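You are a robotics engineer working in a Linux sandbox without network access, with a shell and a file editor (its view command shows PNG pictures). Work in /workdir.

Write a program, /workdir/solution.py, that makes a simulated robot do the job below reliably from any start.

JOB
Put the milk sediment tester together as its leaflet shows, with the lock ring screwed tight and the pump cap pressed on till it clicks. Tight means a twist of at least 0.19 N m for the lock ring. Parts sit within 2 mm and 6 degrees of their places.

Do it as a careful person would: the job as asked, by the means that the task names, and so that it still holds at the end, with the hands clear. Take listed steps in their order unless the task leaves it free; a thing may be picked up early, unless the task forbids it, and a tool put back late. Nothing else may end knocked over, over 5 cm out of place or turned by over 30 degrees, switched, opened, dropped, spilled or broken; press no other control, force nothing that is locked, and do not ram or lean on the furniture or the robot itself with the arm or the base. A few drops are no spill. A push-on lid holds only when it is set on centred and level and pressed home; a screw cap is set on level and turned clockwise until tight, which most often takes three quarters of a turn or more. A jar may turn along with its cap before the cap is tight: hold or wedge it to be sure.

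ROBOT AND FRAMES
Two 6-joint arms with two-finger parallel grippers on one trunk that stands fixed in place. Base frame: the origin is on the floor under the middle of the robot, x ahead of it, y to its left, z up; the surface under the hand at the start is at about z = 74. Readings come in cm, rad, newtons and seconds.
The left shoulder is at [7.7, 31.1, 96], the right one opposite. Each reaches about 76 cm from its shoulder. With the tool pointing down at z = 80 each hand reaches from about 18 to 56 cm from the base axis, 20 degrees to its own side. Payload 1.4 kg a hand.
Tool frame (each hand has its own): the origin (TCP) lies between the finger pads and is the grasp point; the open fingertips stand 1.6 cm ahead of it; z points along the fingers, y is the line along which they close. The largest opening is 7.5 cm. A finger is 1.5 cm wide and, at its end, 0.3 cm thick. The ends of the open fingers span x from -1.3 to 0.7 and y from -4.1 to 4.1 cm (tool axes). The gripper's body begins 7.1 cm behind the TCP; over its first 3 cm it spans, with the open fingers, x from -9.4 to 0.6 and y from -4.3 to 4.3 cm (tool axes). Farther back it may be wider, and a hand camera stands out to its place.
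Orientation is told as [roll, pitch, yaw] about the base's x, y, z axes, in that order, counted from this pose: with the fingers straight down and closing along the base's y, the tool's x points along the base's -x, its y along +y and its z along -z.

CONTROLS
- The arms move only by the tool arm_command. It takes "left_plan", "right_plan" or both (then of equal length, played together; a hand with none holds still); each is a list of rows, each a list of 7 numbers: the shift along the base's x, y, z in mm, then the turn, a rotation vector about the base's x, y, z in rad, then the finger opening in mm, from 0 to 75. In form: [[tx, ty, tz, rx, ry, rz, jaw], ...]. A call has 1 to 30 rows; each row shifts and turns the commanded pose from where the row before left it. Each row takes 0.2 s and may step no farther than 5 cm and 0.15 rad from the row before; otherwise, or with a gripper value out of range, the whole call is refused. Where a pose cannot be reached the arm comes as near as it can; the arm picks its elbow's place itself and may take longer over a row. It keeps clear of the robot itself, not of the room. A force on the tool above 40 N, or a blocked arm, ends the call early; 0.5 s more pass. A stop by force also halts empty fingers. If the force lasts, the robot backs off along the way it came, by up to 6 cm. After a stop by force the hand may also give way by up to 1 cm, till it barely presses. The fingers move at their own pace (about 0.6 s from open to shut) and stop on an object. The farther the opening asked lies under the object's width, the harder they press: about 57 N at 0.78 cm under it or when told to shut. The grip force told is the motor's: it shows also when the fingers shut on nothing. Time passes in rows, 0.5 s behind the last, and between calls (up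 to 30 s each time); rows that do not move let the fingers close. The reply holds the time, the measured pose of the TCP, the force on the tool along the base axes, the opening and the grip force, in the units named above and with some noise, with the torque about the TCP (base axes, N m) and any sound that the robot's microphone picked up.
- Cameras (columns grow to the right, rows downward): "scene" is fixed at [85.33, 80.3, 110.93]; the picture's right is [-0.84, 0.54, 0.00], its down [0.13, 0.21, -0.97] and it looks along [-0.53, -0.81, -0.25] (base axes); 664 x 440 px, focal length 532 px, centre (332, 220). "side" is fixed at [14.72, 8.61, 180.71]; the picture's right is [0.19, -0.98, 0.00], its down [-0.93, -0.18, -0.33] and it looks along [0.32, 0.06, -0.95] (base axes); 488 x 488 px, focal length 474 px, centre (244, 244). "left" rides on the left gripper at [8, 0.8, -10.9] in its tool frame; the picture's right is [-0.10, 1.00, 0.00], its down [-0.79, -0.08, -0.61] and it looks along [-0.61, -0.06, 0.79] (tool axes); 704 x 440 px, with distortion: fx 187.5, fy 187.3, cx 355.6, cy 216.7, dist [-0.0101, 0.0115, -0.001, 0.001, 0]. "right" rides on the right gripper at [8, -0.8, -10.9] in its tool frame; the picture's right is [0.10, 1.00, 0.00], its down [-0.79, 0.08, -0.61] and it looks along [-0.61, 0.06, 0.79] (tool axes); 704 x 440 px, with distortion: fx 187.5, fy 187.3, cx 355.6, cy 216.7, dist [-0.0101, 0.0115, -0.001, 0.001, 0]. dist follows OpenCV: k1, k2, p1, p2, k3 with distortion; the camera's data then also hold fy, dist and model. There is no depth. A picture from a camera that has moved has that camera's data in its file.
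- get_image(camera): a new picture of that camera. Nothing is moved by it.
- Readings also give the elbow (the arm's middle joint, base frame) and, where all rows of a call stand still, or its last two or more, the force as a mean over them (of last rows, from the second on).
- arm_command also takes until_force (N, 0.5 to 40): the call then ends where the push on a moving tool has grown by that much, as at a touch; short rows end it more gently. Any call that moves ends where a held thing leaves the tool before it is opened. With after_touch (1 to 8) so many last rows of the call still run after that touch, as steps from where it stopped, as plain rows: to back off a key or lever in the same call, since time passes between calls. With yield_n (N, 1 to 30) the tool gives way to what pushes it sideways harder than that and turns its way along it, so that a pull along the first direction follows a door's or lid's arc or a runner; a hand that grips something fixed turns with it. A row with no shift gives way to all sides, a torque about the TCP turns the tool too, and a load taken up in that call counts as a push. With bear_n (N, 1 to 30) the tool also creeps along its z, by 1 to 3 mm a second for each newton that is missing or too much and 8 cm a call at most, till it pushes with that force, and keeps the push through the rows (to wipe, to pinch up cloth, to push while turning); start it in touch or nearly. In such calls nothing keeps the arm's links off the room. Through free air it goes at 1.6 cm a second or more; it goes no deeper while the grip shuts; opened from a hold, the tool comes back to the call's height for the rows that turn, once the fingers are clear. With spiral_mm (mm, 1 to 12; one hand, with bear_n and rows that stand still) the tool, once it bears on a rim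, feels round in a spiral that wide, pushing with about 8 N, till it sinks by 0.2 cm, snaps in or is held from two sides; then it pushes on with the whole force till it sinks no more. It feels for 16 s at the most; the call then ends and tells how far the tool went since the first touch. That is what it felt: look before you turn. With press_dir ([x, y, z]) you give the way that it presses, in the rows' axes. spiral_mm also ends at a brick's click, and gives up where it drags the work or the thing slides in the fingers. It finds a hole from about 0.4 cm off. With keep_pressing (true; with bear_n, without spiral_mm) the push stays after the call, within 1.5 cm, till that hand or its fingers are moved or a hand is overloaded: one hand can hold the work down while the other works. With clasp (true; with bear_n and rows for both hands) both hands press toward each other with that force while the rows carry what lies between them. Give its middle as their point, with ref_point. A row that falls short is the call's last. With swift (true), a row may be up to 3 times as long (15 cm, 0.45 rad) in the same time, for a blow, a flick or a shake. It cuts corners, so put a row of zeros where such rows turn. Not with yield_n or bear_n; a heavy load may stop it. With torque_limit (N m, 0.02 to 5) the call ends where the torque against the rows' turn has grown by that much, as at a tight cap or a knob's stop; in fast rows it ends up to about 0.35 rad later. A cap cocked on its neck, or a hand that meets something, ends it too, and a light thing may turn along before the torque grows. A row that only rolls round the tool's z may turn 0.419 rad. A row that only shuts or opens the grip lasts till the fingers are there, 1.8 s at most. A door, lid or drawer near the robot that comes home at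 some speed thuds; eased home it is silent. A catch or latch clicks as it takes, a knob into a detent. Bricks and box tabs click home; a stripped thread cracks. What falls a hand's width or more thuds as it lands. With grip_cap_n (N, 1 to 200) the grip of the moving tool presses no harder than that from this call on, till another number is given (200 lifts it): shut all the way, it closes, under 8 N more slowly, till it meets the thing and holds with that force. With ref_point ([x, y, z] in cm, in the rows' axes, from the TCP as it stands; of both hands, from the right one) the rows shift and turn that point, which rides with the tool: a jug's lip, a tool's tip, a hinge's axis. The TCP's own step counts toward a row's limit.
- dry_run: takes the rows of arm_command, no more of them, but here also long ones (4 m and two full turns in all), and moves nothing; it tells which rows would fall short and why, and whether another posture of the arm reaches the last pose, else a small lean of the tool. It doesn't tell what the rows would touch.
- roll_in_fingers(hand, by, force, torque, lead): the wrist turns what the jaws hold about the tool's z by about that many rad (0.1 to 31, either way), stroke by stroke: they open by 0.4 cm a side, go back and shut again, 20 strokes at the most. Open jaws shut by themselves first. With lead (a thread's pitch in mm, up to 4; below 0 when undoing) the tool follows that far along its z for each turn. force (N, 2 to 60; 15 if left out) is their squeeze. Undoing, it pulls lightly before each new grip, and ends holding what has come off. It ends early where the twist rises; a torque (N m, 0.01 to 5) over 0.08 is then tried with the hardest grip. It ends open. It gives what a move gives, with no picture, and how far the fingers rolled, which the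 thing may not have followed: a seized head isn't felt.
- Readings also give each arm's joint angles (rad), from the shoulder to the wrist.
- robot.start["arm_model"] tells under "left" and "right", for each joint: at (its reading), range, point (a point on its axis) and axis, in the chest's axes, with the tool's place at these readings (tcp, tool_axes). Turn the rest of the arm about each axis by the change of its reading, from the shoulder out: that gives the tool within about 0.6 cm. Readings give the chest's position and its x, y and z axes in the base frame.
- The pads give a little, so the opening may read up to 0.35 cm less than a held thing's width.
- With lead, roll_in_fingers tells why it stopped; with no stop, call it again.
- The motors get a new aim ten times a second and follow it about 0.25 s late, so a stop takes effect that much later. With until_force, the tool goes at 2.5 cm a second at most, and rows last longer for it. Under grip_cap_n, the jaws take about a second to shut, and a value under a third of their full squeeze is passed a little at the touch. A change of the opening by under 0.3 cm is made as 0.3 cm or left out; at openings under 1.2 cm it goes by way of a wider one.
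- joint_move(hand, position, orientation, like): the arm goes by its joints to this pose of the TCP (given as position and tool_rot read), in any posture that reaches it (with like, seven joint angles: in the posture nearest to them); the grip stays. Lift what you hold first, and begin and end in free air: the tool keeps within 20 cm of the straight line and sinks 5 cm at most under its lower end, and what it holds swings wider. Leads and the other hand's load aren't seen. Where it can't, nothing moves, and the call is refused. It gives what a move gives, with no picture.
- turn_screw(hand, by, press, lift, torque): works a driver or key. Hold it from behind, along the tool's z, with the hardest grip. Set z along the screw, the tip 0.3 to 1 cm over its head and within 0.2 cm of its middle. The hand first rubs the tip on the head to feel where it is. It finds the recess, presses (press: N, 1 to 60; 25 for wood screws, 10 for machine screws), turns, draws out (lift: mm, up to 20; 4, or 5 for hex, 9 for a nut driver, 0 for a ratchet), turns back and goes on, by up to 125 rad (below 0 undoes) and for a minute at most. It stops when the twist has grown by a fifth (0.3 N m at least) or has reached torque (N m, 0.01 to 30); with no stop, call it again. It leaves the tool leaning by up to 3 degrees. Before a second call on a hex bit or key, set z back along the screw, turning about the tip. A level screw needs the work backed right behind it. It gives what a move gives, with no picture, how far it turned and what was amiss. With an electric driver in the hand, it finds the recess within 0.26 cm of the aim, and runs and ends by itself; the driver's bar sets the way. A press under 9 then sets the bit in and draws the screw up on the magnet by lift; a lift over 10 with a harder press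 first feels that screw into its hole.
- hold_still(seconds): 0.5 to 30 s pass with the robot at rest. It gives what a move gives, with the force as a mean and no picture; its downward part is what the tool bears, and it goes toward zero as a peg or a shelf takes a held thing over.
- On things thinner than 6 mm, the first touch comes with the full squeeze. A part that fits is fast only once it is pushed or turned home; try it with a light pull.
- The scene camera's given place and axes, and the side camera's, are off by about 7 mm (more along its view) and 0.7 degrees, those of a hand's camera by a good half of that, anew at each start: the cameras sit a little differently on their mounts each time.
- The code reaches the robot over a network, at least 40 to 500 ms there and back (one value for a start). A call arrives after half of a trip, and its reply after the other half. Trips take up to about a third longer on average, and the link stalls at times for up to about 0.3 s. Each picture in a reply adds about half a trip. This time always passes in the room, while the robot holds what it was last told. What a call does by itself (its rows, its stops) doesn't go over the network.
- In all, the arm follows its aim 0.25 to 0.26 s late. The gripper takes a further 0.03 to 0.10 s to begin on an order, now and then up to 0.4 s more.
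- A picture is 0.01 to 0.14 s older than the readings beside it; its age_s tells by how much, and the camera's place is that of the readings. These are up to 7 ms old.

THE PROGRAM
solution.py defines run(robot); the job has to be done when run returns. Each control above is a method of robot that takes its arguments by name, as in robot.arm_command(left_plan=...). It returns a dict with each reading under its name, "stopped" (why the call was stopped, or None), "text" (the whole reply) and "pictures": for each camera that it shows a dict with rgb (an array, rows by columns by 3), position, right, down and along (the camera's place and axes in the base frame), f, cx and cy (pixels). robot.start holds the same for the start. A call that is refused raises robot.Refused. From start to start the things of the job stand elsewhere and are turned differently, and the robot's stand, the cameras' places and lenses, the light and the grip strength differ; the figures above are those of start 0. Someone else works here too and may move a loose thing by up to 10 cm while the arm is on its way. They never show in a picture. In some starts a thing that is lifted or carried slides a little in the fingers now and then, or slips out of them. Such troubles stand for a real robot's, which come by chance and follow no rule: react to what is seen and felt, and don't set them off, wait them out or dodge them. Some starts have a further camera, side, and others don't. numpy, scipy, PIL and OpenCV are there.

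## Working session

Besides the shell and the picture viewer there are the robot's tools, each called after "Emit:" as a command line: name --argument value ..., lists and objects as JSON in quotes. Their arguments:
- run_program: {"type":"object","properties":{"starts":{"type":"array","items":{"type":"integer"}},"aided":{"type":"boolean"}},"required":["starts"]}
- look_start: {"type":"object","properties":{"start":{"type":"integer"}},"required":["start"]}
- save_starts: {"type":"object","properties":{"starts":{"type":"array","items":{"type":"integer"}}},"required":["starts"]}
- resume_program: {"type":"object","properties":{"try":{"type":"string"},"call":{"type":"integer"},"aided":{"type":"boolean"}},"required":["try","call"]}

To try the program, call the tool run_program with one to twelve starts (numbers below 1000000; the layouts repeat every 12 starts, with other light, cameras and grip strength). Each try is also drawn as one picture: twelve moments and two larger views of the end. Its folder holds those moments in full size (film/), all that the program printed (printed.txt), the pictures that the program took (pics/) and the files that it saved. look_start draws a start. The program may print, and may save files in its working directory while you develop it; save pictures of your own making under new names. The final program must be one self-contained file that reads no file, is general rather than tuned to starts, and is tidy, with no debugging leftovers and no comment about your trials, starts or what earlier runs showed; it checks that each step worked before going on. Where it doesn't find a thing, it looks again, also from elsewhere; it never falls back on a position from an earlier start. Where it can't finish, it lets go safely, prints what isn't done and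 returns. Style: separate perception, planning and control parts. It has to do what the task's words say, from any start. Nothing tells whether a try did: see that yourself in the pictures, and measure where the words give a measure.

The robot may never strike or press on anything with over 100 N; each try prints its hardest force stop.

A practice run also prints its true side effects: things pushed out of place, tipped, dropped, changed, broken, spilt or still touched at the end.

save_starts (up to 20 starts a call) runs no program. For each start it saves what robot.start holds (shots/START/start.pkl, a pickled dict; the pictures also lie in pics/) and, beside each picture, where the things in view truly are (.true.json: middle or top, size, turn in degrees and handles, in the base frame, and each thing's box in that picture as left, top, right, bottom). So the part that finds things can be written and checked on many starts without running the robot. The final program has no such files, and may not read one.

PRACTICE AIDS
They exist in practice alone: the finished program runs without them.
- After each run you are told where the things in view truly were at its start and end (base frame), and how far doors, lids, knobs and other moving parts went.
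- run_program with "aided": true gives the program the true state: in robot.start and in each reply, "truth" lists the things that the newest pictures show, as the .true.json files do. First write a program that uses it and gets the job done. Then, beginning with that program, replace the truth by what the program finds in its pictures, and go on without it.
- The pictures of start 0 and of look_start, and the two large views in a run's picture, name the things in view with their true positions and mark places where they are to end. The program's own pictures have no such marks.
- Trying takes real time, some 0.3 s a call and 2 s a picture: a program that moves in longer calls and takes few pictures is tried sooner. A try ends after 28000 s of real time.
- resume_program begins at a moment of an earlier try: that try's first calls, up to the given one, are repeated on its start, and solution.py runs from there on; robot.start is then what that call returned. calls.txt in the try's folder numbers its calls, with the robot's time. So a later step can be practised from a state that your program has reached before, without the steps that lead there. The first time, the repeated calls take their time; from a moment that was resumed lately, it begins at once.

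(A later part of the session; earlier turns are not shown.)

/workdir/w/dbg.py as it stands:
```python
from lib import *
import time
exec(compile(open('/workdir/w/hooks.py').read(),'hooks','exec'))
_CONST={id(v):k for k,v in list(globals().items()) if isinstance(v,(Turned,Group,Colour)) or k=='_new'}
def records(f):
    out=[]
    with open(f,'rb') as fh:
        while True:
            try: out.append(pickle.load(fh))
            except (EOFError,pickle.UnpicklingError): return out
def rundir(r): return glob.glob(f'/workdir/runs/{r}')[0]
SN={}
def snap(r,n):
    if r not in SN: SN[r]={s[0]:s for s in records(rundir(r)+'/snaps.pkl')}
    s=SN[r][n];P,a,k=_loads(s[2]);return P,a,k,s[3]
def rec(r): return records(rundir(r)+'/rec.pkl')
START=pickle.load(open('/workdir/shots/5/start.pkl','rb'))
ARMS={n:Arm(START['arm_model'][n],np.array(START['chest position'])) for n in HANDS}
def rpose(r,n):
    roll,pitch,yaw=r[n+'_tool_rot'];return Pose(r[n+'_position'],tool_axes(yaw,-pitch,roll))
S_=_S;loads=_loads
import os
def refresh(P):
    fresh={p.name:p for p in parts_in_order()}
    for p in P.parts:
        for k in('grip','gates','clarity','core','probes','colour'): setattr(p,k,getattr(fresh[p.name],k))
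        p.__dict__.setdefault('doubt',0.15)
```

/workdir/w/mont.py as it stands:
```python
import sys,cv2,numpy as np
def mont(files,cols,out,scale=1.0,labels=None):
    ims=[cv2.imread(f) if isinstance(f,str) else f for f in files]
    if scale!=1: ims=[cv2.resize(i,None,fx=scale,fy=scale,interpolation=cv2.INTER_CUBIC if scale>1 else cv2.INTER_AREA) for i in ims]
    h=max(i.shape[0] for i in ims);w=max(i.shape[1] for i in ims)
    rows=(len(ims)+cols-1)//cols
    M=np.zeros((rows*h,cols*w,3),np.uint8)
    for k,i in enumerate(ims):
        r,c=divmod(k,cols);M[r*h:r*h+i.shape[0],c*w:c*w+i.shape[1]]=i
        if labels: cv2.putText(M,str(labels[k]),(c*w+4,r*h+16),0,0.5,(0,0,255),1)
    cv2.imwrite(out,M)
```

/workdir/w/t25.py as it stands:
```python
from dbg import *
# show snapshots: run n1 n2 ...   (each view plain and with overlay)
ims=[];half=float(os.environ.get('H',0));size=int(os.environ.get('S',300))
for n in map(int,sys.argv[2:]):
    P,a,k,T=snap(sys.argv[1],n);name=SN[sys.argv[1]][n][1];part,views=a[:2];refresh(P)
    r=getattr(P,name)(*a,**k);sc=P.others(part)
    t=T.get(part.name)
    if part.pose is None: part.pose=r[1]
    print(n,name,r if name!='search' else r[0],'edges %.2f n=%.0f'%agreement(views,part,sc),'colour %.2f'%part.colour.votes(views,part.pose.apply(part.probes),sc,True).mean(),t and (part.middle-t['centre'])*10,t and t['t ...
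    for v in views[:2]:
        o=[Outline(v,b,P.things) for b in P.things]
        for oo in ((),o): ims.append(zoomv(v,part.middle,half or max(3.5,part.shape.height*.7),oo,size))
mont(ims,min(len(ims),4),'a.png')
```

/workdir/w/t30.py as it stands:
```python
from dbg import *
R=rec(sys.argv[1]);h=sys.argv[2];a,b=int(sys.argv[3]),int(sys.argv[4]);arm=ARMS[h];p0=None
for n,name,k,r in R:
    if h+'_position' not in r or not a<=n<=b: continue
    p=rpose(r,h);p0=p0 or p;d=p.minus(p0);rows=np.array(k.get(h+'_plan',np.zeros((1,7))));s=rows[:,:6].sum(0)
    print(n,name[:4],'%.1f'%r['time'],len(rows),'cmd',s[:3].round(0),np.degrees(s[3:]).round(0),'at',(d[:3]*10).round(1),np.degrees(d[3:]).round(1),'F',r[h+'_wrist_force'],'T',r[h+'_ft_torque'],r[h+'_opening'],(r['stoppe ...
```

Emit:
run_program --starts '[134,136,138,140,141,142]' --aided true

```text
start 134: the program ran to its end; ended at 1677 s after 970 calls; force stops 0; side effects: none; picture: runs/043_start134/film.png
truly, at the start (base frame, cm): drain insert middle [39.5, 20.2, 75.1], turned 50.0 degrees; sieve disc middle [51.7, 9.2, 76.4], turned -86.0 degrees; seal ring middle [58.5, -15.0, 74.7], turned 59.0 degrees; filter pad middle [43.0, 9.0, 76.4], turned -90.0 degrees; tester barrel middle [40.0, -34.9, 79.0], turned -14.0 degrees; lock ring middle [49.2, -28.5, 76.2], turned -124.0 degrees; pump cap middle [42.0, -12.7, 76.4], turned -128.0 degrees; test sample middle [39.0, 38.5, 78.0], turned -90.0 degrees; test sample middle [39.0, 46.0, 78.0], turned -90.0 degrees; test sample middle [39.0, 53.5, 78.0], turned -90.0 degrees; test sample middle [46.5, 38.5, 78.0], turned -90.0 degrees; test sample middle [46.5, 46.0, 78.0], turned -90.0 degrees; test sample middle [46.5, 53.5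, 78.0], turned -90.0 degrees; test sample middle [54.0, 38.5, 78.0], turned -90.0 degrees; test sample middle [54.0, 53.5, 78.0], turned -90.0 degrees; clamp knob middle [46.0, -47.5, 75.1], turned -90.0 degrees
truly, at the end (base frame, cm): drain insert middle [52.0, -5.0, 80.9], turned -6.0 degrees; sieve disc middle [52.0, -5.0, 82.2], turned 163.0 degrees; seal ring middle [52.0, -5.0, 82.8], turned 62.0 degrees; filter pad middle [52.1, -5.0, 82.9], turned -117.0 degrees; tester barrel middle [52.1, -5.0, 88.1], turned 34.0 degrees; lock ring middle [52.0, -5.0, 82.3], turned -85.0 degrees; pump cap middle [52.1, -5.0, 96.0], turned 150.0 degrees; test sample middle [39.0, 38.5, 78.0], turned -90.0 degrees; test sample middle [39.0, 46.0, 78.0], turned -90.0 degrees; test sample middle [46.5, 38.5, 78.0], turned -90.0 degrees; test sample middle [46.5, 46.0, 78.0], turned -90.0 degrees; test sample middle [54.0, 38.5, 78.0], turned -90.0 degrees; clamp knob middle [46.0, -47.5, 75.1], turned -90.0 degrees; rubber stopper middle [37.8, -55.5, 75.9], turned -90.0 degrees; test sample middle [46.5, 53.5, 78.0], turned -90.0 degrees; rubber stopper middle [43.0, -55.5, 75.9], turned -90.0 degrees
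[130] sieve disc: the fingers missed it
[169] sieve disc: it lies otherwise than it seemed
[188] sieve disc: the fingers missed it
[217] sieve disc: it is no longer where it was seen
[381] seal ring: it is no longer where it was seen
[505] filter pad: it does not sit properly
[970] The tester is assembled.
[970] TRUE off drai [0 0 0] siev [0 0 0] seal [0 0 0] filt [1 0 0] test [1 0 0] lock [0 0 0] pump [ 1  0 -1]
[970] END real 900s cpu 232s stack 7

start 136: the program ran to its end; ended at 1114 s after 736 calls; force stops 0; side effects: none; picture: runs/043_start136/film.png
truly, at the start (base frame, cm): drain insert middle [47.5, 17.7, 75.1], turned 166.0 degrees; sieve disc middle [50.2, 4.2, 76.7], turned -97.0 degrees; seal ring middle [41.1, -5.5, 74.7], turned -24.0 degrees; filter pad middle [43.0, 4.0, 76.4], turned -90.0 degrees; tester barrel middle [43.6, -15.8, 79.0], turned 2.0 degrees; lock ring middle [49.7, -35.6, 76.2], turned -146.0 degrees; pump cap middle [62.6, -6.9, 76.4], turned 169.0 degrees; test sample middle [39.0, 33.5, 78.0], turned -90.0 degrees; test sample middle [46.5, 33.5, 78.0], turned -90.0 degrees; test sample middle [39.0, 41.0, 78.0], turned -90.0 degrees; test sample middle [54.0, 33.5, 78.0], turned -90.0 degrees; test sample middle [46.5, 41.0, 78.0], turned -90.0 degrees; clamp knob middle [46.0, -52.5, 75.1], turned -90.0 degrees; test sample middle [39.0, 48.5, 78.0], turned -90.0 degrees
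truly, at the end (base frame, cm): drain insert middle [52.0, -10.0, 80.9], turned 133.0 degrees; sieve disc middle [51.9, -10.0, 82.2], turned -102.0 degrees; seal ring middle [51.9, -10.0, 82.8], turned -24.0 degrees; filter pad middle [51.9, -9.9, 82.9], turned -99.0 degrees; tester barrel middle [51.9, -10.0, 88.1], turned 2.0 degrees; lock ring middle [52.0, -10.0, 82.3], turned -99.0 degrees; pump cap middle [51.9, -10.0, 96.0], turned 153.0 degrees; test sample middle [39.0, 33.5, 78.0], turned -90.0 degrees; test sample middle [39.0, 41.0, 78.0], turned -90.0 degrees; test sample middle [46.5, 33.5, 78.0], turned -90.0 degrees; test sample middle [39.0, 48.5, 78.0], turned -90.0 degrees; test sample middle [46.5, 41.0, 78.0], turned -90.0 degrees; test sample middle [46.5, 48.5, 78.0], turned -90.0 degrees; test sample middle [54.0, 33.5, 78.0], turned -90.0 degrees; clamp knob middle [46.0, -52.5, 75.1], turned -90.0 degrees; test sample middle [54.0, 48.5, 78.0], turned -90.0 degrees
[736] The tester is assembled.
[736] TRUE off drai [0 0 0] siev [-1  0  0] seal [-1  0  0] filt [-1  1  0] test [-1  0  0] lock [0 0 0] pump [-1  0 -1]
[736] END real 705s cpu 158s stack 7

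start 138: the program ran to its end; ended at 331 s after 160 calls; force stops 0; side effects: none; picture: runs/043_start138/film.png
truly, at the start (base frame, cm): drain insert middle [52.3, 13.5, 75.1], turned -99.0 degrees; sieve disc middle [45.1, -0.7, 76.7], turned -91.0 degrees; seal ring middle [55.6, -14.2, 74.7], turned -24.0 degrees; filter pad middle [38.0, -1.0, 76.4], turned -90.0 degrees; tester barrel middle [36.3, -21.2, 79.0], turned -103.0 degrees; lock ring middle [32.2, -13.2, 76.2], turned 24.0 degrees; pump cap middle [45.3, -30.8, 76.4], turned -64.0 degrees; test sample middle [34.0, 36.0, 78.0], turned -90.0 degrees; test sample middle [34.0, 43.5, 78.0], turned -90.0 degrees; test sample middle [34.0, 28.5, 78.0], turned -90.0 degrees; test sample middle [41.5, 36.0, 78.0], turned -90.0 degrees; test sample middle [41.5, 43.5, 78.0], turned -90.0 degrees; test sample middle [41.5, 28.5, 78.0], turned -90.0 degrees; test sample middle [49.0, 43.5, 78.0], turned -90.0 degrees; test sample middle [49.0, 28.5, 78.0], turned -90.0 degrees; test sample middle [56.5, 36.0, 78.0], turned -90.0 degrees
truly, at the end (base frame, cm): drain insert middle [47.0, -15.0, 80.9], turned -138.0 degrees; sieve disc middle [47.0, -14.9, 82.2], turned -95.0 degrees; seal ring middle [55.6, -14.2, 74.7], turned -24.0 degrees; filter pad middle [38.0, -1.0, 76.4], turned -90.0 degrees; tester barrel middle [36.3, -21.2, 79.0], turned -103.0 degrees; lock ring middle [32.2, -13.2, 76.2], turned 24.0 degrees; pump cap middle [45.3, -30.8, 76.4], turned -64.0 degrees; test sample middle [34.0, 36.0, 78.0], turned -90.0 degrees; test sample middle [34.0, 28.5, 78.0], turned -90.0 degrees; test sample middle [34.0, 43.5, 78.0], turned -90.0 degrees; test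 sample middle [41.5, 36.0, 78.0], turned -90.0 degrees; test sample middle [41.5, 28.5, 78.0], turned -90.0 degrees; test sample middle [41.5, 43.5, 78.0], turned -90.0 degrees; test sample middle [49.0, 28.5, 78.0], turned -90.0 degrees; test sample middle [49.0, 43.5, 78.0], turned -90.0 degrees; test sample middle [56.5, 36.0, 78.0], turned -90.0 degrees
[158] the seal ring lies threaded on the drain tube, and can't be taken off it without force
[160] Not done: seal ring, filter pad, tester barrel, lock ring, pump cap
[160] TRUE off drai [0 0 0] siev [0 1 0] seal [ 86   8 -81] filt [-90 140 -65] test [-107  -62  -91] lock [-148   18  -61] pump [ -17 -158 -197]
[160] END real 265s cpu 70s stack 2

start 140: the program ran to its end; ended at 1062 s after 694 calls; force stops 0; side effects: none; picture: runs/043_start140/film.png
truly, at the start (base frame, cm): drain insert middle [46.4, 14.6, 75.1], turned -170.0 degrees; sieve disc middle [57.5, 8.6, 76.0], turned -93.0 degrees; seal ring middle [53.9, 15.4, 74.7], turned 147.0 degrees; filter pad middle [48.0, 9.0, 76.4], turned -90.0 degrees; tester barrel middle [47.4, -5.1, 79.0], turned 106.0 degrees; lock ring middle [46.3, -13.9, 76.2], turned -82.0 degrees; pump cap middle [45.8, -31.1, 76.4], turned 130.0 degrees; rubber stopper middle [42.8, -55.5, 75.9], turned -90.0 degrees; rubber stopper middle [42.8, -61.5, 75.9], turned -90.0 degrees; rubber stopper middle [48.0, -55.5, 75.9], turned -90.0 degrees; clamp knob middle [51.0, -47.5, 75.1], turned -90.0 degrees; test sample middle [44.0, 38.5, 78.0], turned -90.0 degrees; rubber stopper middle [48.0, -61.5, 75.9], turned -90.0 degrees; rubber stopper middle [53.2, -55.5, 75.9], turned -90.0 degrees; test sample middle [51.5, 38.5, 78.0], turned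 -90.0 degrees; rubber stopper middle [53.2, -61.5, 75.9], turned -90.0 degrees
truly, at the end (base frame, cm): drain insert middle [57.0, -4.9, 80.9], turned 164.0 degrees; sieve disc middle [57.0, -5.0, 82.2], turned -120.0 degrees; seal ring middle [56.9, -5.0, 82.8], turned 126.0 degrees; filter pad middle [56.9, -5.0, 82.9], turned -84.0 degrees; tester barrel middle [56.9, -5.0, 88.1], turned 115.0 degrees; lock ring middle [57.0, -5.0, 82.3], turned -57.0 degrees; pump cap middle [56.9, -5.0, 96.0], turned -144.0 degrees; test sample middle [44.0, 38.5, 78.0], turned -90.0 degrees; test sample middle [44.0, 46.0, 78.0], turned -90.0 degrees; test sample middle [51.5, 38.5, 78.0], turned -90.0 degrees; test sample middle [44.0, 53.5, 78.0], turned -90.0 degrees; test sample middle [51.5, 46.0, 78.0], turned -90.0 degrees; rubber stopper middle [42.8, -55.5, 75.9], turned -90.0 degrees; clamp knob middle [51.0, -47.5, 75.1], turned -90.0 degrees; test sample middle [59.0, 38.5, 78.0], turned -90.0 degrees; test sample middle [51.5, 53.5, 78.0], turned -90.0 degrees
[694] The tester is assembled.
[694] TRUE off drai [0 1 0] siev [0 0 0] seal [-1  0  0] filt [-1  0  0] test [-1  0  0] lock [0 0 0] pump [-1  0 -1]
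[694] END real 674s cpu 158s stack 7

start 141: the program ran to its end; ended at 1386 s after 750 calls; force stops 0; side effects: none; picture: runs/043_start141/film.png
truly, at the start (base frame, cm): drain insert middle [36.9, -2.2, 75.1], turned -60.0 degrees; sieve disc middle [49.4, 14.0, 76.7], turned -89.0 degrees; seal ring middle [61.4, -5.9, 74.7], turned 1.0 degrees; filter pad middle [43.1, 14.2, 76.4], turned -96.0 degrees; tester barrel middle [52.6, -10.0, 79.0], turned -137.0 degrees; lock ring middle [42.5, -12.0, 76.2], turned -120.0 degrees; pump cap middle [48.6, -22.4, 76.4], turned -105.0 degrees; clamp knob middle [46.0, -42.5, 75.1], turned -90.0 degrees; rubber stopper middle [37.8, -50.5, 75.9], turned -90.0 degrees; rubber stopper middle [43.0, -50.5, 75.9], turned -90.0 degrees; rubber stopper middle [48.2, -50.5, 75.9], turned -90.0 degrees; test sample middle [39.0, 43.5, 78.0], turned -90.0 degrees; rubber stopper middle [37.8, -56.5, 75.9], turned -90.0 degrees; test sample middle [46.5, 43.5, 78.0], turned -90.0 degrees; rubber stopper middle [43.0, -56.5, 75.9], turned -90.0 degrees; rubber stopper middle [48.2, -56.5, 75.9], turned -90.0 degrees
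truly, at the end (base frame, cm): drain insert middle [52.0, 0.0, 80.9], turned -54.0 degrees; sieve disc middle [52.1, 0.0, 82.2], turned -107.0 degrees; seal ring middle [52.1, 0.1, 82.8], turned 45.0 degrees; filter pad middle [52.1, 0.1, 82.9], turned -106.0 degrees; tester barrel middle [52.1, 0.0, 88.1], turned -143.0 degrees; lock ring middle [52.0, 0.0, 82.3], turned -96.0 degrees; pump cap middle [52.1, 0.0, 96.0], turned -126.0 degrees; test sample middle [39.0, 43.5, 78.0], turned -90.0 degrees; test sample middle [46.5, 43.5, 78.0], turned -90.0 degrees; test sample middle [39.0, 51.0, 78.0], turned -90.0 degrees; rubber stopper middle [37.8, -50.5, 75.9], turned -90.0 degrees; clamp knob middle [46.0, -42.5, 75.1], turned -90.0 degrees; rubber stopper middle [43.0, -50.5, 75.9], turned -90.0 degrees; test sample middle [46.5, 51.0, 78.0], turned -90.0 degrees; test sample middle [54.0, 43.5, 78.0], turned -90.0 degrees; rubber stopper middle [37.8, -56.5, 75.9], turned -90.0 degrees
[750] The tester is assembled.
[750] TRUE off drai [0 0 0] siev [1 0 0] seal [1 1 0] filt [1 1 0] test [1 0 0] lock [0 0 0] pump [ 1  0 -1]
[750] END real 804s cpu 190s stack 7

start 142: the program ran to its end; ended at 1284 s after 776 calls; force stops 0; side effects: none; picture: runs/043_start142/film.png
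truly, at the start (base frame, cm): drain insert middle [32.7, 7.0, 75.1], turned -17.0 degrees; sieve disc middle [48.3, 13.7, 76.4], turned -85.0 degrees; seal ring middle [42.6, 31.8, 74.7], turned -100.0 degrees; filter pad middle [43.0, 14.0, 76.4], turned -90.0 degrees; tester barrel middle [62.8, 13.9, 79.0], turned 79.0 degrees; lock ring middle [56.3, -24.2, 76.2], turned -19.0 degrees; pump cap middle [39.4, -19.6, 76.4], turned -70.0 degrees; rubber stopper middle [37.8, -50.5, 75.9], turned -90.0 degrees; rubber stopper middle [37.8, -56.5, 75.9], turned -90.0 degrees; rubber stopper middle [43.0, -50.5, 75.9], turned -90.0 degrees; clamp knob middle [46.0, -42.5, 75.1], turned -90.0 degrees; rubber stopper middle [43.0, -56.5, 75.9], turned -90.0 degrees; rubber stopper middle [48.2, -50.5, 75.9], turned -90.0 degrees; rubber stopper middle [48.2, -56.5, 75.9], turned -90.0 degrees; test sample middle [39.0, 43.5, 78.0], turned -90.0 degrees; test sample middle [46.5, 43.5, 78.0], turned -90.0 degrees
truly, at the end (base frame, cm): drain insert middle [52.0, 0.1, 80.9], turned -19.0 degrees; sieve disc middle [52.0, 0.0, 82.2], turned -91.0 degrees; filter pad middle [52.0, 0.0, 82.9], turned -116.0 degrees; tester barrel middle [52.0, 0.0, 88.1], turned 59.0 degrees; lock ring middle [52.0, 0.0, 82.3], turned 17.0 degrees; pump cap middle [52.0, 0.0, 96.0], turned -137.0 degrees; test sample middle [39.0, 43.5, 78.0], turned -90.0 degrees; test sample middle [46.5, 43.5, 78.0], turned -90.0 degrees; test sample middle [39.0, 51.0, 78.0], turned -90.0 degrees; rubber stopper middle [37.8, -50.5, 75.9], turned -90.0 degrees; clamp knob middle [46.0, -42.5, 75.1], turned -90.0 degrees; rubber stopper middle [43.0, -50.5, 75.9], turned -90.0 degrees; test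 sample middle [46.5, 51.0, 78.0], turned -90.0 degrees; rubber stopper middle [37.8, -56.5, 75.9], turned -90.0 degrees; test sample middle [54.0, 43.5, 78.0], turned -90.0 degrees; rubber stopper middle [48.2, -50.5, 75.9], turned -90.0 degrees
[60] drain insert: it is no longer where it was seen
[143] sieve disc: it slipped out of the fingers
[166] sieve disc: it is no longer where it was seen
[776] The tester is assembled.
[776] TRUE off drai [0 1 0] siev [0 0 0] seal [0 0 0] filt [0 0 0] test [0 0 0] lock [0 0 0] pump [ 0  0 -1]
[776] END real 725s cpu 154s stack 7
```

```bash
cd /workdir/w; export OMP_NUM_THREADS=1 OPENBLAS_NUM_THREADS=1; cat x_slide.py; cat x_tip.py | head -40; ls -d ../runs/*start6* ; grep -c "" ../runs/043_start138/log.txt; grep "held sieve" ../runs/043_start138/log.txt | cut -c1-60
```

```text
def _exp(self):
    part=self.place.next_part;t=plan_transfer(self.place,part,self.hands);h=t.hand
    self.take_hold(part,t,6)
    def show(tag):
        h.picture();T=_S['truth'][part.name]
        _both(tag,'ring',self.place.foot.pose.local(T['centre']),T['tilt'],'tool',self.place.foot.pose.local(h.pose.p),'F',h.reading('wrist_force'),'open',h.opening)
    show('gripped')
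    for k in range(9):
        st=h.command([np.r_[self.place.foot.pose.R[:,0]*0.25,0,0,0]]*2+[STILL]*2);show('slide %d %s'%(k,st and st[:70]))
        if st: break
    raise _Done()
Assembler.assemble=_exp
def _exp(self):
    P=self.place;pt=P.foot.pose.apply((8.5,0,0.6));n=0
    for h in self.hands[::-1]:
        self.park(h.other)
        for els,ds in (([14,20],[11,13,16]),([22,28],[10,12,15])):
            try:
                q=plan_viewpoint(self.space(h),h.view(h.first_shot[0]),pt+lattice(.5,.5),P.things,ds,els,0.0)
            except Failure as f: _both(h.name,f);continue
            self.travel(h,q);v=self.look(h);P.locate([v]);_both(h.name,P.foot.pose.local(v.pose.p))
            x,z=np.meshgrid(np.arange(5,12,1/70),np.arange(3.8,-1.2,-1/70))
            im=v.sample(v.project(P.foot.pose.apply(np.stack([x,0*x,z],-1).reshape(-1,3)))).reshape(*x.shape,3).clip(0,255).astype(np.uint8).copy()
            for X in range(5,12):
                for Z in range(-1,4): cv2.circle(im,(int((X-5)*70),int((3.8-Z)*70)),2,(255,0,0),-1)
            cv2.imwrite('tip%d.png'%n,im[:,:,::-1]);n+=1
    raise _Done()
Assembler.assemble=_exp
../runs/020_start6
../runs/021_start6
../runs/032_start6
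../runs/034_start6
38
[126 269s] #21 held sieve  1.15 off [-19.7 139.  -33. ] tilt
[136 287s] #22 held sieve  0.88 off [-0.7 -0.6 34.2] tilt 0.
[143 298s] #23 held sieve  0.95 off [-0.2  0.1  7.6] tilt 0.
[152 311s] #24 held sieve  0.84 off [0.8 1.  0.9] tilt 6.4/5
[158 320s] #25 held sieve  0.86 off [-0.9  0.4  0. ] tilt 1.
```

```bash
cd /workdir/w; ls -d ../runs/*/tip*.png | head; for d in ../runs/03[4-6]*; do echo $d; cut -c1-220 $d/log.txt | grep -v "^.*#" | tail -14; done; python3 - <<'EOF'
import cv2,glob,numpy as np
f=sorted(glob.glob('/workdir/runs/*/tip*.png'))[:6];print(f)
from mont import mont
mont([cv2.imread(x) for x in f],3,'a.png')
EOF
```

```text
../runs/035_start0/tip0.png
../runs/035_start0/tip1.png
../runs/035_start0/tip2.png
../runs/035_start0/tip3.png
../runs/034_start6
[244 433s] PLAN seal ring right hd -17 tilt 20 stage None
[260 469s] shut right 4.44
[261 469s] gripped ring [8.57 0.59 0.74] 0 tool [8.39 0.78 2.01] F [2.1 0.9 0.2] open 4.44
[263 472s] slide 0 None ring [8.97 0.69 0.74] 0 tool [8.72 0.87 2.04] F [-3.3 -1.2 -0.4] open 4.44
[265 474s] slide 1 None ring [9.37 0.79 0.74] 0 tool [9.22 0.89 2.04] F [-4.2 -1.6 -0.8] open 4.44
[267 476s] slide 2 None ring [9.47 0.69 0.74] 1 tool [9.33 0.8  2.03] F [-4.6 -1.6  1.1] open 4.44
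[269 479s] slide 3 None ring [9.47 0.69 0.74] 1 tool [9.41 0.77 2.06] F [-6.2 -0.8  0.2] open 4.4
[271 482s] slide 4 None ring [9.47 0.69 0.74] 1 tool [9.46 0.75 2.06] F [-6.6 -1.5  1.5] open 4.4
[273 484s] slide 5 None ring [9.57 0.69 0.74] 1 tool [9.49 0.73 2.03] F [-6.2 -0.8  2.1] open 4.4
[275 487s] slide 6 None ring [9.57 0.69 0.74] 1 tool [9.53 0.73 2.03] F [-7.4 -0.4  2.5] open 4.4
[277 489s] slide 7 None ring [9.57 0.69 0.74] 1 tool [9.58 0.73 2.02] F [-8.3 -1.4  2.9] open 4.4
[279 492s] slide 8 None ring [9.57 0.69 0.74] 1 tool [9.63 0.72 2.02] F [-13.6  -2.7   5.9] open 4.4
[279 492s] TRUE off drai [0 0 0] siev [1 1 0] seal [ 96   8 -81] filt [-90 140 -65] test [-107  -62  -91] lock [-148   18  -61] pump [ -17 -158 -197]
[279 492s] END real 27s cpu 3s stack 2
../runs/035_start0
[52 82s] right [ 3.46 -8.37  4.83]
[57 90s] right [16.06 -7.31  6.5 ]
[62 104s] left [  0.72 -13.31   5.03]
[69 115s] left [-1.09 10.12  6.68]
[69 115s] TRUE off drai [ 84 213 -59] siev [ 86 111 -55] seal [-82  48 -81] filt [ 42 161 -65] test [-162  -45  -91] lock [-120 -278  -61] pump [  -8 -137 -197]
[69 115s] END real 16s cpu 3s stack 0
../runs/036_start1
[343 494s] picked F 2 open 3.31 true [37.4, -29.7, 76.8] corner over pad foot 0.18
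[351 506s] PLAN filter pad cost 0.9 right hd 15 tilt 20 stage None
[373 535s] shut right 3.28
[375 537s] picked F 4 open 3.28 true [37.7, -30.0, 77.0] corner over pad foot 0.34
[383 549s] PLAN filter pad cost 1.0 right hd -0 tilt 21 stage None
[398 569s] shut right 3.31
[400 571s] picked F 7 open 3.31 true [37.2, -29.9, 76.7] corner over pad foot 0.26
[408 583s] PLAN filter pad cost 1.6 right hd 20 tilt 22 stage None
[422 602s] shut right 3.31
[424 604s] picked F 1 open 3.31 true [37.3, -29.9, 76.8] corner over pad foot 0.21
[432 619s] top merit 0.88
[483 672s] FAIL it does not sit properly
[483 672s] TRUE off drai [0 0 0] siev [ 0 -1  0] seal [-1 -1  0] filt [ 0 -1  0] test [ -25 -289  -91] lock [-134  -65  -61] pump [  -1 -177 -197]
[483 672s] END real 115s cpu 21s stack 3
['/workdir/runs/035_start0/tip0.png', '/workdir/runs/035_start0/tip1.png', '/workdir/runs/035_start0/tip2.png', '/workdir/runs/035_start0/tip3.png']
```

View /workdir/w/a.png

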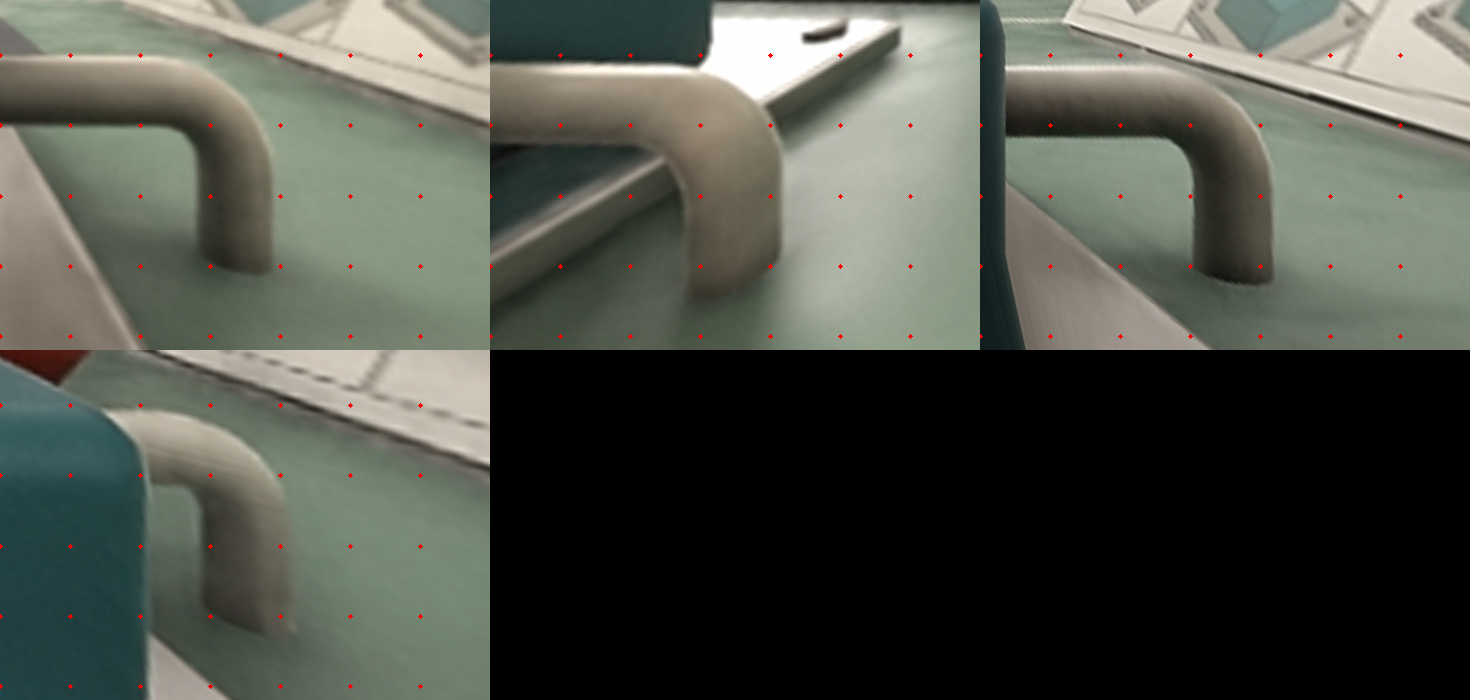

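```bash
cd /workdir/w; sed -n '8,200p' ../runs/043_start134/log.txt | cut -c1-140 | awk '/checkpoint sieve/{f=1} /checkpoint tester/{f=0} f' | grep -v "held seal\|track seal"; echo; awk '/checkpoint sieve/{f=1} /checkpoint seal/{f=0} f' ../runs/043_start142/log.txt | cut -c1-140
```

```text
[106 221s] ==== checkpoint sieve
[106 221s] PLAN sieve disc cost 8.3 right hd 1 tilt 23 stage [37.73 -2.89 74.  ]
[112 235s] #17 track sieve disc True 0.00  est-true [  66.7 -138.7  -16.5] tilt 14/49
[115 239s] #18 track sieve disc True 0.00  est-true [  66.7 -138.7  -16.5] tilt 14/49
[128 256s] #19 track sieve disc True 0.00  est-true [  66.7 -138.7  -16.5] tilt 14/49
[130 262s] shut right 1.0
[130 262s] sieve disc: the fingers missed it
[130 262s] ==== checkpoint sieve
[145 297s] #20 held sieve  0.44 off [-0.3  0.5 -0.7] tilt 0.9/49 true off [ -3. 142. -58.] in hand [0.27 0.14 2.19]
[153 322s] #21 search sieve disc 4 0.94 [51.31 -4.73 81.17]  est-true [  -3.3 -140.3   52.6] tilt 14/49
[153 322s] ==== checkpoint sieve
[153 322s] PLAN sieve disc cost 0.3 right hd -21 tilt 21 stage None
[159 345s] #22 track sieve disc True 0.79  est-true [  -2.8 -141.7   51.1] tilt 10/49
[163 351s] #23 track sieve disc True 0.67  est-true [  -8.  -141.6   54.6] tilt 7/49
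[168 357s] #24 track sieve disc True 0.82  est-true [  -6.7 -141.3   52.1] tilt 0/49
[169 361s] sieve disc: it lies otherwise than it seemed
[169 361s] ==== checkpoint sieve
[169 361s] PLAN sieve disc cost 0.6 left hd -0 tilt 35 stage None
[175 374s] #25 track sieve disc True 0.77  est-true [  -3.8 -141.    50.1] tilt 0/49
[179 379s] #26 track sieve disc True 0.71  est-true [  -3.8 -141.    50.1] tilt 0/49
[186 388s] #27 track sieve disc True 0.54  est-true [  -3.8 -141.    50.1] tilt 0/49
[188 392s] shut left 4.33
[188 392s] sieve disc: the fingers missed it
[188 392s] ==== checkpoint sieve
[202 420s] #28 held sieve  0.40 off [-0.   0.6 -0.3] tilt 0.2/49 true off [ -3. 142. -58.] in hand [0.75 0.04 2.21]
[210 445s] #29 search sieve disc 4 0.87 [51.45 -4.7  81.16]  est-true [  -3.1 -140.    52.5] tilt 13/49
[210 445s] ==== checkpoint sieve
[210 445s] PLAN sieve disc cost 0.4 left hd -40 tilt 35 stage None
[216 470s] #30 track sieve disc False 0.24  est-true [  -3.1 -140.    52.5] tilt 13/49
[217 473s] sieve disc: it is no longer where it was seen
[217 473s] ==== checkpoint sieve
[226 492s] #31 held sieve  0.31 off [-0.3  0.6 -0.1] tilt 0.6/49 true off [ -3. 142. -58.] in hand [0.75 0.04 2.21]
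[234 519s] #32 search sieve disc 4 0.80 [50.98  9.2  75.91]  est-true [-3.5  0.7 -1.7] tilt 50/49
[234 519s] ==== checkpoint sieve
[234 519s] PLAN sieve disc cost 2.0 left hd -1 tilt 15 stage None
[240 547s] #33 track sieve disc True 0.53  est-true [-3.4 -0.5 -1. ] tilt 49/49
[243 551s] #34 track sieve disc True 0.66  est-true [-3.  -0.5 -1.5] tilt 50/49
[247 556s] #35 track sieve disc True 0.81  est-true [-3.8 -0.4 -1.3] tilt 52/49
[249 561s] shut left 3.44
[251 563s] #36 held sieve  0.55 off [ -1.7 138.3 -39.1] tilt 36.4/36  est-true [-0.6 -0.7 -1.5] tilt 36/36 in hand [ 0.38 -0.02  2.22]
[257 574s] top merit 1.18
[259 574s] #37 held sieve  0.84 off [-1.4  1.5 33.5] tilt 4.0/5 true off [-2.  2. 33.] in hand [0.68 0.01 1.92]
[263 580s] #38 held sieve  0.76 off [ 0.5 -1.5 35. ] tilt 1.2/2 true off [ 0. -1. 35.] in hand [0.71 0.05 1.92]
[271 589s] #39 held sieve  0.60 off [1.5 0.1 8.6] tilt 1.6/2 true off [1. 0. 9.] in hand [0.71 0.02 1.97]
[281 600s] #40 held sieve  0.73 off [ 3.  -1.2  3.2] tilt 2.1/3 true off [ 3. -1.  3.] in hand [0.75 0.05 1.96]
[284 603s] #41 held sieve  0.65 off [ 1.7 -0.4  3.3] tilt 2.0/3 true off [ 1. -1.  3.] in hand [0.75 0.06 1.97]
[289 609s] #42 held sieve  0.83 off [ 0.6 -0.7 14.3] tilt 1.1/3 true off [ 0. -1. 14.] in hand [0.72 0.09 1.95]
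[294 614s] #43 held sieve  0.62 off [ 1.5 -0.7  7.3] tilt 1.9/3 true off [ 1. -1.  8.] in hand [0.66 0.06 2.05]
[302 623s] #44 held sieve  0.64 off [ 2.6 -1.3  3.2] tilt 2.8/4 true off [ 2. -1.  4.] in hand [0.64 0.05 2.06]
[305 626s] #45 held sieve  0.75 off [ 1.6 -0.6  3.4] tilt 2.5/3 true off [ 1. -1.  4.] in hand [0.65 0.06 2.06]
[309 630s] #46 held sieve  0.78 off [-0.6 -0.6 15.1] tilt 1.9/2 true off [-1.  0. 15.] in hand [0.7  0.04 1.95]
[314 636s] #47 held sieve  0.60 off [ 1.  -1.5  7.9] tilt 1.2/3 true off [ 1. -1.  8.] in hand [0.72 0.05 1.99]
[324 648s] #48 held sieve  0.63 off [ 4.2 -2.8  3.7] tilt 1.9/3 true off [ 4. -3.  4.] in hand [0.66 0.06 2.04]
[327 650s] #49 held sieve  0.63 off [ 1.9 -1.6  5. ] tilt 1.1/3 true off [ 1. -2.  5.] in hand [0.64 0.03 2.02]
[331 655s] #50 held sieve  0.78 off [ 0.5 -2.5 15.6] tilt 0.3/1 true off [ 0. -2. 15.] in hand [0.75 0.04 1.92]
[337 661s] #51 held sieve  0.65 off [ 0.5 -1.8  8.9] tilt 1.0/1 true off [ 0. -2.  9.] in hand [ 0.63 -0.01  2.06]
[344 669s] #52 held sieve  0.67 off [0.9 1.4 3.4] tilt 2.6/1 true off [0. 1. 4.] in hand [0.78 0.06 1.97]
[347 672s] #53 held sieve  0.68 off [-0.4  1.7  5.3] tilt 2.8/1 true off [0. 1. 5.] in hand [0.81 0.06 1.88]
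[351 676s] #54 held sieve  0.75 off [ 0.5 -0.7 13.3] tilt 2.3/3 true off [ 0. -1. 13.] in hand [0.69 0.04 1.99]
[356 682s] #55 held sieve  0.55 off [ 1.4 -0.   8.1] tilt 3.0/4 true off [1. 0. 8.] in hand [0.66 0.05 2.05]
[368 696s] #56 held sieve  0.72 off [ 0.2 -0.7  3.3] tilt 3.5/4 true off [0. 0. 4.] in hand [0.7  0.04 1.97]
[374 704s] #57 held sieve  0.84 off [0.  0.6 0. ] tilt 0.9/0 true off [0. 1. 0.] in hand [0.7  0.04 1.97]
[374 704s] ==== checkpoint seal
[374 704s] PLAN seal ring cost 0.4 right hd -10 tilt 28 stage None
[381 720s] seal ring: it is no longer where it was seen
[381 720s] ==== checkpoint seal
[393 752s] #59 search seal ring 2 1.14 [ 53.21 -17.5   74.  ]  est-true [-1.9  1.  -0. ] tilt 1/0
[393 752s] ==== checkpoint seal
[393 752s] PLAN seal ring cost 0.0 right hd 14 tilt 30 stage None
[410 782s] shut right 4.33
[418 796s] top merit 1.12
[458 842s] ==== checkpoint filter
[458 842s] PLAN filter pad cost 0.5 right hd 40 tilt 24 stage None
[465 857s] #69 track filter pad True 1.08  est-true [-4.3  0.2  0. ] tilt 0/0
[471 865s] #70 track filter pad True 0.97  est-true [-3.2  0.   0. ] tilt 0/0
[476 871s] #71 track filter pad True 0.76  est-true [-3.7  0.6 -0.2] tilt 0/0
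[478 876s] shut right 3.31
[480 878s] #72 held filter 0.42 off [-93.6 137.2 -40.7] tilt 1.9/2  est-true [-4.3 -0.7  0.8] tilt 2/2 in hand [0.78 0.   1.62]
[487 891s] top merit 1.05
[489 891s] #73 held filter 0.56 off [-0.4 -0.1 29.4] tilt 1.0/2 true off [ 0.  1. 30.] in hand [ 0.79 -0.02  1.62]
[495 898s] #74 held filter 0.61 off [-0.3  0.  11.9] tilt 1.8/2 true off [ 0.  1. 12.] in hand [0.81 0.02 1.62]
[499 903s] #75 held filter 0.76 off [0.4 0.2 8. ] tilt 2.9/2 true off [1. 1. 8.] in hand [0.82 0.01 1.65]
[505 910s] #76 held filter 0.84 off [ 2.1 -4.7  4.5] tilt 3.5/12 true off [ 2. -4.  3.] in hand [0.82 0.01 1.65]
[505 910s] filter pad: it does not sit properly
[505 910s] ==== checkpoint filter
[508 919s] shut left 0.0 ring -0.00
[533 952s] ==== checkpoint filter
[544 972s] #77 held filter 0.93 off [ 3.1 -1.6  1.4] tilt 5.2/8 true off [ 3. -1.  2.] in hand [0.82 0.01 1.65]
[544 972s] ==== checkpoint filter
[547 981s] shut left 0.0 ring -0.00
[568 1012s] ==== checkpoint filter
[577 1028s] #78 held filter 1.04 off [ 0.3 -0.4 -0. ] tilt 0.4/0 true off [1. 0. 0.] in hand [0.82 0.01 1.65]

[125 238s] ==== checkpoint sieve
[125 238s] PLAN sieve disc cost 3.3 right hd -201 tilt 32 stage None
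[132 254s] #20 track sieve disc True 0.77  est-true [ 0.   0.  -1.1] tilt 50/49
[136 260s] #21 track sieve disc True 0.75  est-true [-0.2 -0.  -0.8] tilt 50/49
[140 265s] #22 track sieve disc True 0.91  est-true [-0.3  0.2 -1.2] tilt 49/49
[142 269s] shut right 3.41
[143 272s] STOP stopped in row 7 (right hand): the held thing left the tool; the commanded pose is now the
[143 272s] sieve disc: it slipped out of the fingers
[143 272s] ==== checkpoint sieve
[156 306s] #23 search sieve disc 2 0.93 [47.93 13.28 75.12]  est-true [-0.8 -3.4 -6. ] tilt 16/35
[156 306s] ==== checkpoint sieve
[156 306s] PLAN sieve disc cost 0.1 left hd -31 tilt 46 stage None
[162 322s] #24 track sieve disc True 0.52  est-true [-2.2  0.8 -4.2] tilt 19/35
[165 326s] #25 track sieve disc False 0.45  est-true [-2.2  0.8 -4.2] tilt 19/35
[166 329s] sieve disc: it is no longer where it was seen
[166 329s] ==== checkpoint sieve
[175 350s] #26 search sieve disc 2 1.14 [48.11 13.78 75.6 ]  est-true [-0.5  0.1 -1.7] tilt 32/35
[175 350s] ==== checkpoint sieve
[175 350s] PLAN sieve disc cost 1.3 left hd -19 tilt 54 stage None
[181 366s] #27 track sieve disc True 0.73  est-true [-1.3  0.4  0. ] tilt 34/35
[184 370s] #28 track sieve disc True 1.02  est-true [ 0.4  0.1 -0.3] tilt 34/35
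[187 374s] #29 track sieve disc True 1.10  est-true [ 2.6 -0.8 -0.5] tilt 36/35
[189 379s] shut left 3.41
[191 381s] #30 held sieve  1.17 off [-36.1 137.4 -33.1] tilt 35.9/35  est-true [ 2.2 -1.2 -0.5] tilt 36/35 in hand [ 0.57 -0.03  2.42]
[197 392s] top merit 1.23
[199 392s] #31 held sieve  1.02 off [ 0.7 -0.  35. ] tilt 0.5/2 true off [ 0.  1. 34.] in hand [0.67 0.01 2.29]
[207 402s] #32 held sieve  0.81 off [-0.6 -0.9  8.1] tilt 0.4/2 true off [-1.  0.  7.] in hand [ 0.65 -0.    2.32]
[219 416s] #33 held sieve  0.69 off [-0.   0.5  1.1] tilt 1.2/0 true off [0. 1. 0.] in hand [0.69 0.   2.24]
[225 423s] #34 held sieve  1.08 off [0.7 0.4 0.1] tilt 1.3/0 true off [0. 1. 0.] in hand [0.69 0.   2.24]
```

```bash
cd /workdir/w; export OMP_NUM_THREADS=1 OPENBLAS_NUM_THREADS=1; python3 t30.py 043_start134 right 492 505 | cut -c1-150; S=380 H=4 python3 t25.py 043_start134 75 76; for r in 043_start136 043_start140 043_start141 043_start142 036_start1; do grep "held filter" ../runs/$r/log.txt | tail -2 | cut -c1-130; done
```

```text
492 arm_ 897.2 3 cmd [-1.  0. -4.] [0. 0. 0.] at [0. 0. 0.] [0. 0. 0.] F [-0.5, 0.3, 0.9] T [0.0, 0.03, -0.02] 3.31 
493 arm_ 898.5 3 cmd [-0.  0. -3.] [0. 0. 0.] at [-1.1 -0.2 -4.3] [-0.1  0.2  0. ] F [-0.3, 0.2, -0.3] T [-0.02, 0.02, -0.03] 3.31 
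496 arm_ 901.5 3 cmd [ 0.  0. -2.] [0. 0. 0.] at [-0.4  0.  -5.7] [ 0.  -0.1 -0. ] F [1.2, 0.2, 0.5] T [-0.04, 0.02, -0.03] 3.31 
497 arm_ 902.8 3 cmd [ 0.  0. -2.] [0. 0. 0.] at [-0.8  0.2 -7.7] [0. 0. 0.] F [0.7, -0.6, 0.3] T [-0.01, 0.02, -0.01] 3.31 
500 arm_ 905.5 3 cmd [0. 0. 0.] [0. 0. 0.] at [ 0.7  0.2 -5.9] [-0.  -0.3 -0.1] F [1.3, 0.6, 1.5] T [-0.1, 0.06, -0.02] 3.72 
501 hold 906.7 1 cmd [0. 0. 0.] [0. 0. 0.] at [ 0.7  0.2 -6. ] [-0.  -0.3 -0.1] F [0.8, 0.1, 1.3] T [-0.05, 0.01, 0.01] 3.72 
502 arm_ 908.8 7 cmd [-8. -7. 38.] [-0.  0.  0.] at [-10.8  -7.2  21. ] [-0.4  1.  -0.1] F [0.2, -0.3, -1.3] T [0.02, -0.06, -0.03] 3.72 
503 hold 909.9 1 cmd [0. 0. 0.] [0. 0. 0.] at [-10.8  -7.2  21.1] [-0.4  1.  -0.1] F [-0.3, 0.2, -0.7] T [0.02, -0.03, 0.0] 3.72 
75 track_held True edges 0.60 n=81 colour 0.66 [-3.28  0.14 -0.42] 2
76 inspect 0.862398649502205 edges 0.72 n=81 colour 0.79 [-2.68  0.5   1.02] 12
[329 460s] #56 held filter 0.57 off [-1.6  0.9  8.5] tilt 2.0/2 true off [-1.  1.  9.] in hand [ 0.25 -0.02  1.82]
[335 467s] #57 held filter 1.00 off [-1.5  0.2  0.3] tilt 0.7/0 true off [-1.  1.  0.] in hand [ 0.25 -0.02  1.82]
[315 466s] #52 held filter 0.80 off [-0.8 -0.5  7.6] tilt 1.2/0 true off [-2.  1.  8.] in hand [ 0.65 -0.01  1.72]
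[321 473s] #53 held filter 1.06 off [ 0.1 -0.5 -0. ] tilt 1.2/0 true off [-1.  0.  0.] in hand [ 0.65 -0.01  1.72]
[299 568s] #46 held filter 0.89 off [1.5 0.4 8.6] tilt 1.2/1 true off [1. 1. 9.] in hand [0.59 0.02 1.67]
[305 576s] #47 held filter 1.07 off [1.8 0.8 0.1] tilt 1.0/0 true off [1. 1. 0.] in hand [0.59 0.02 1.67]
[341 580s] #52 held filter 0.71 off [ 0.2 -1.2  8.6] tilt 1.0/1 true off [ 0. -1.  8.] in hand [ 0.42 -0.01  1.87]
[347 587s] #53 held filter 1.03 off [ 0.8 -1.1  0.1] tilt 0.3/0 true off [0. 0. 0.] in hand [ 0.42 -0.01  1.87]
[477 666s] #41 held filter 0.71 off [ 0.1 -0.4  8.6] tilt 4.0/4 true off [0. 1. 9.] in hand [ 0.5  -0.01  1.67]
[483 672s] #42 held filter 0.86 off [-1.  -2.7  3.2] tilt 10.4/0 true off [ 0. -1.  0.] in hand [ 0.5  -0.01  1.67]
```

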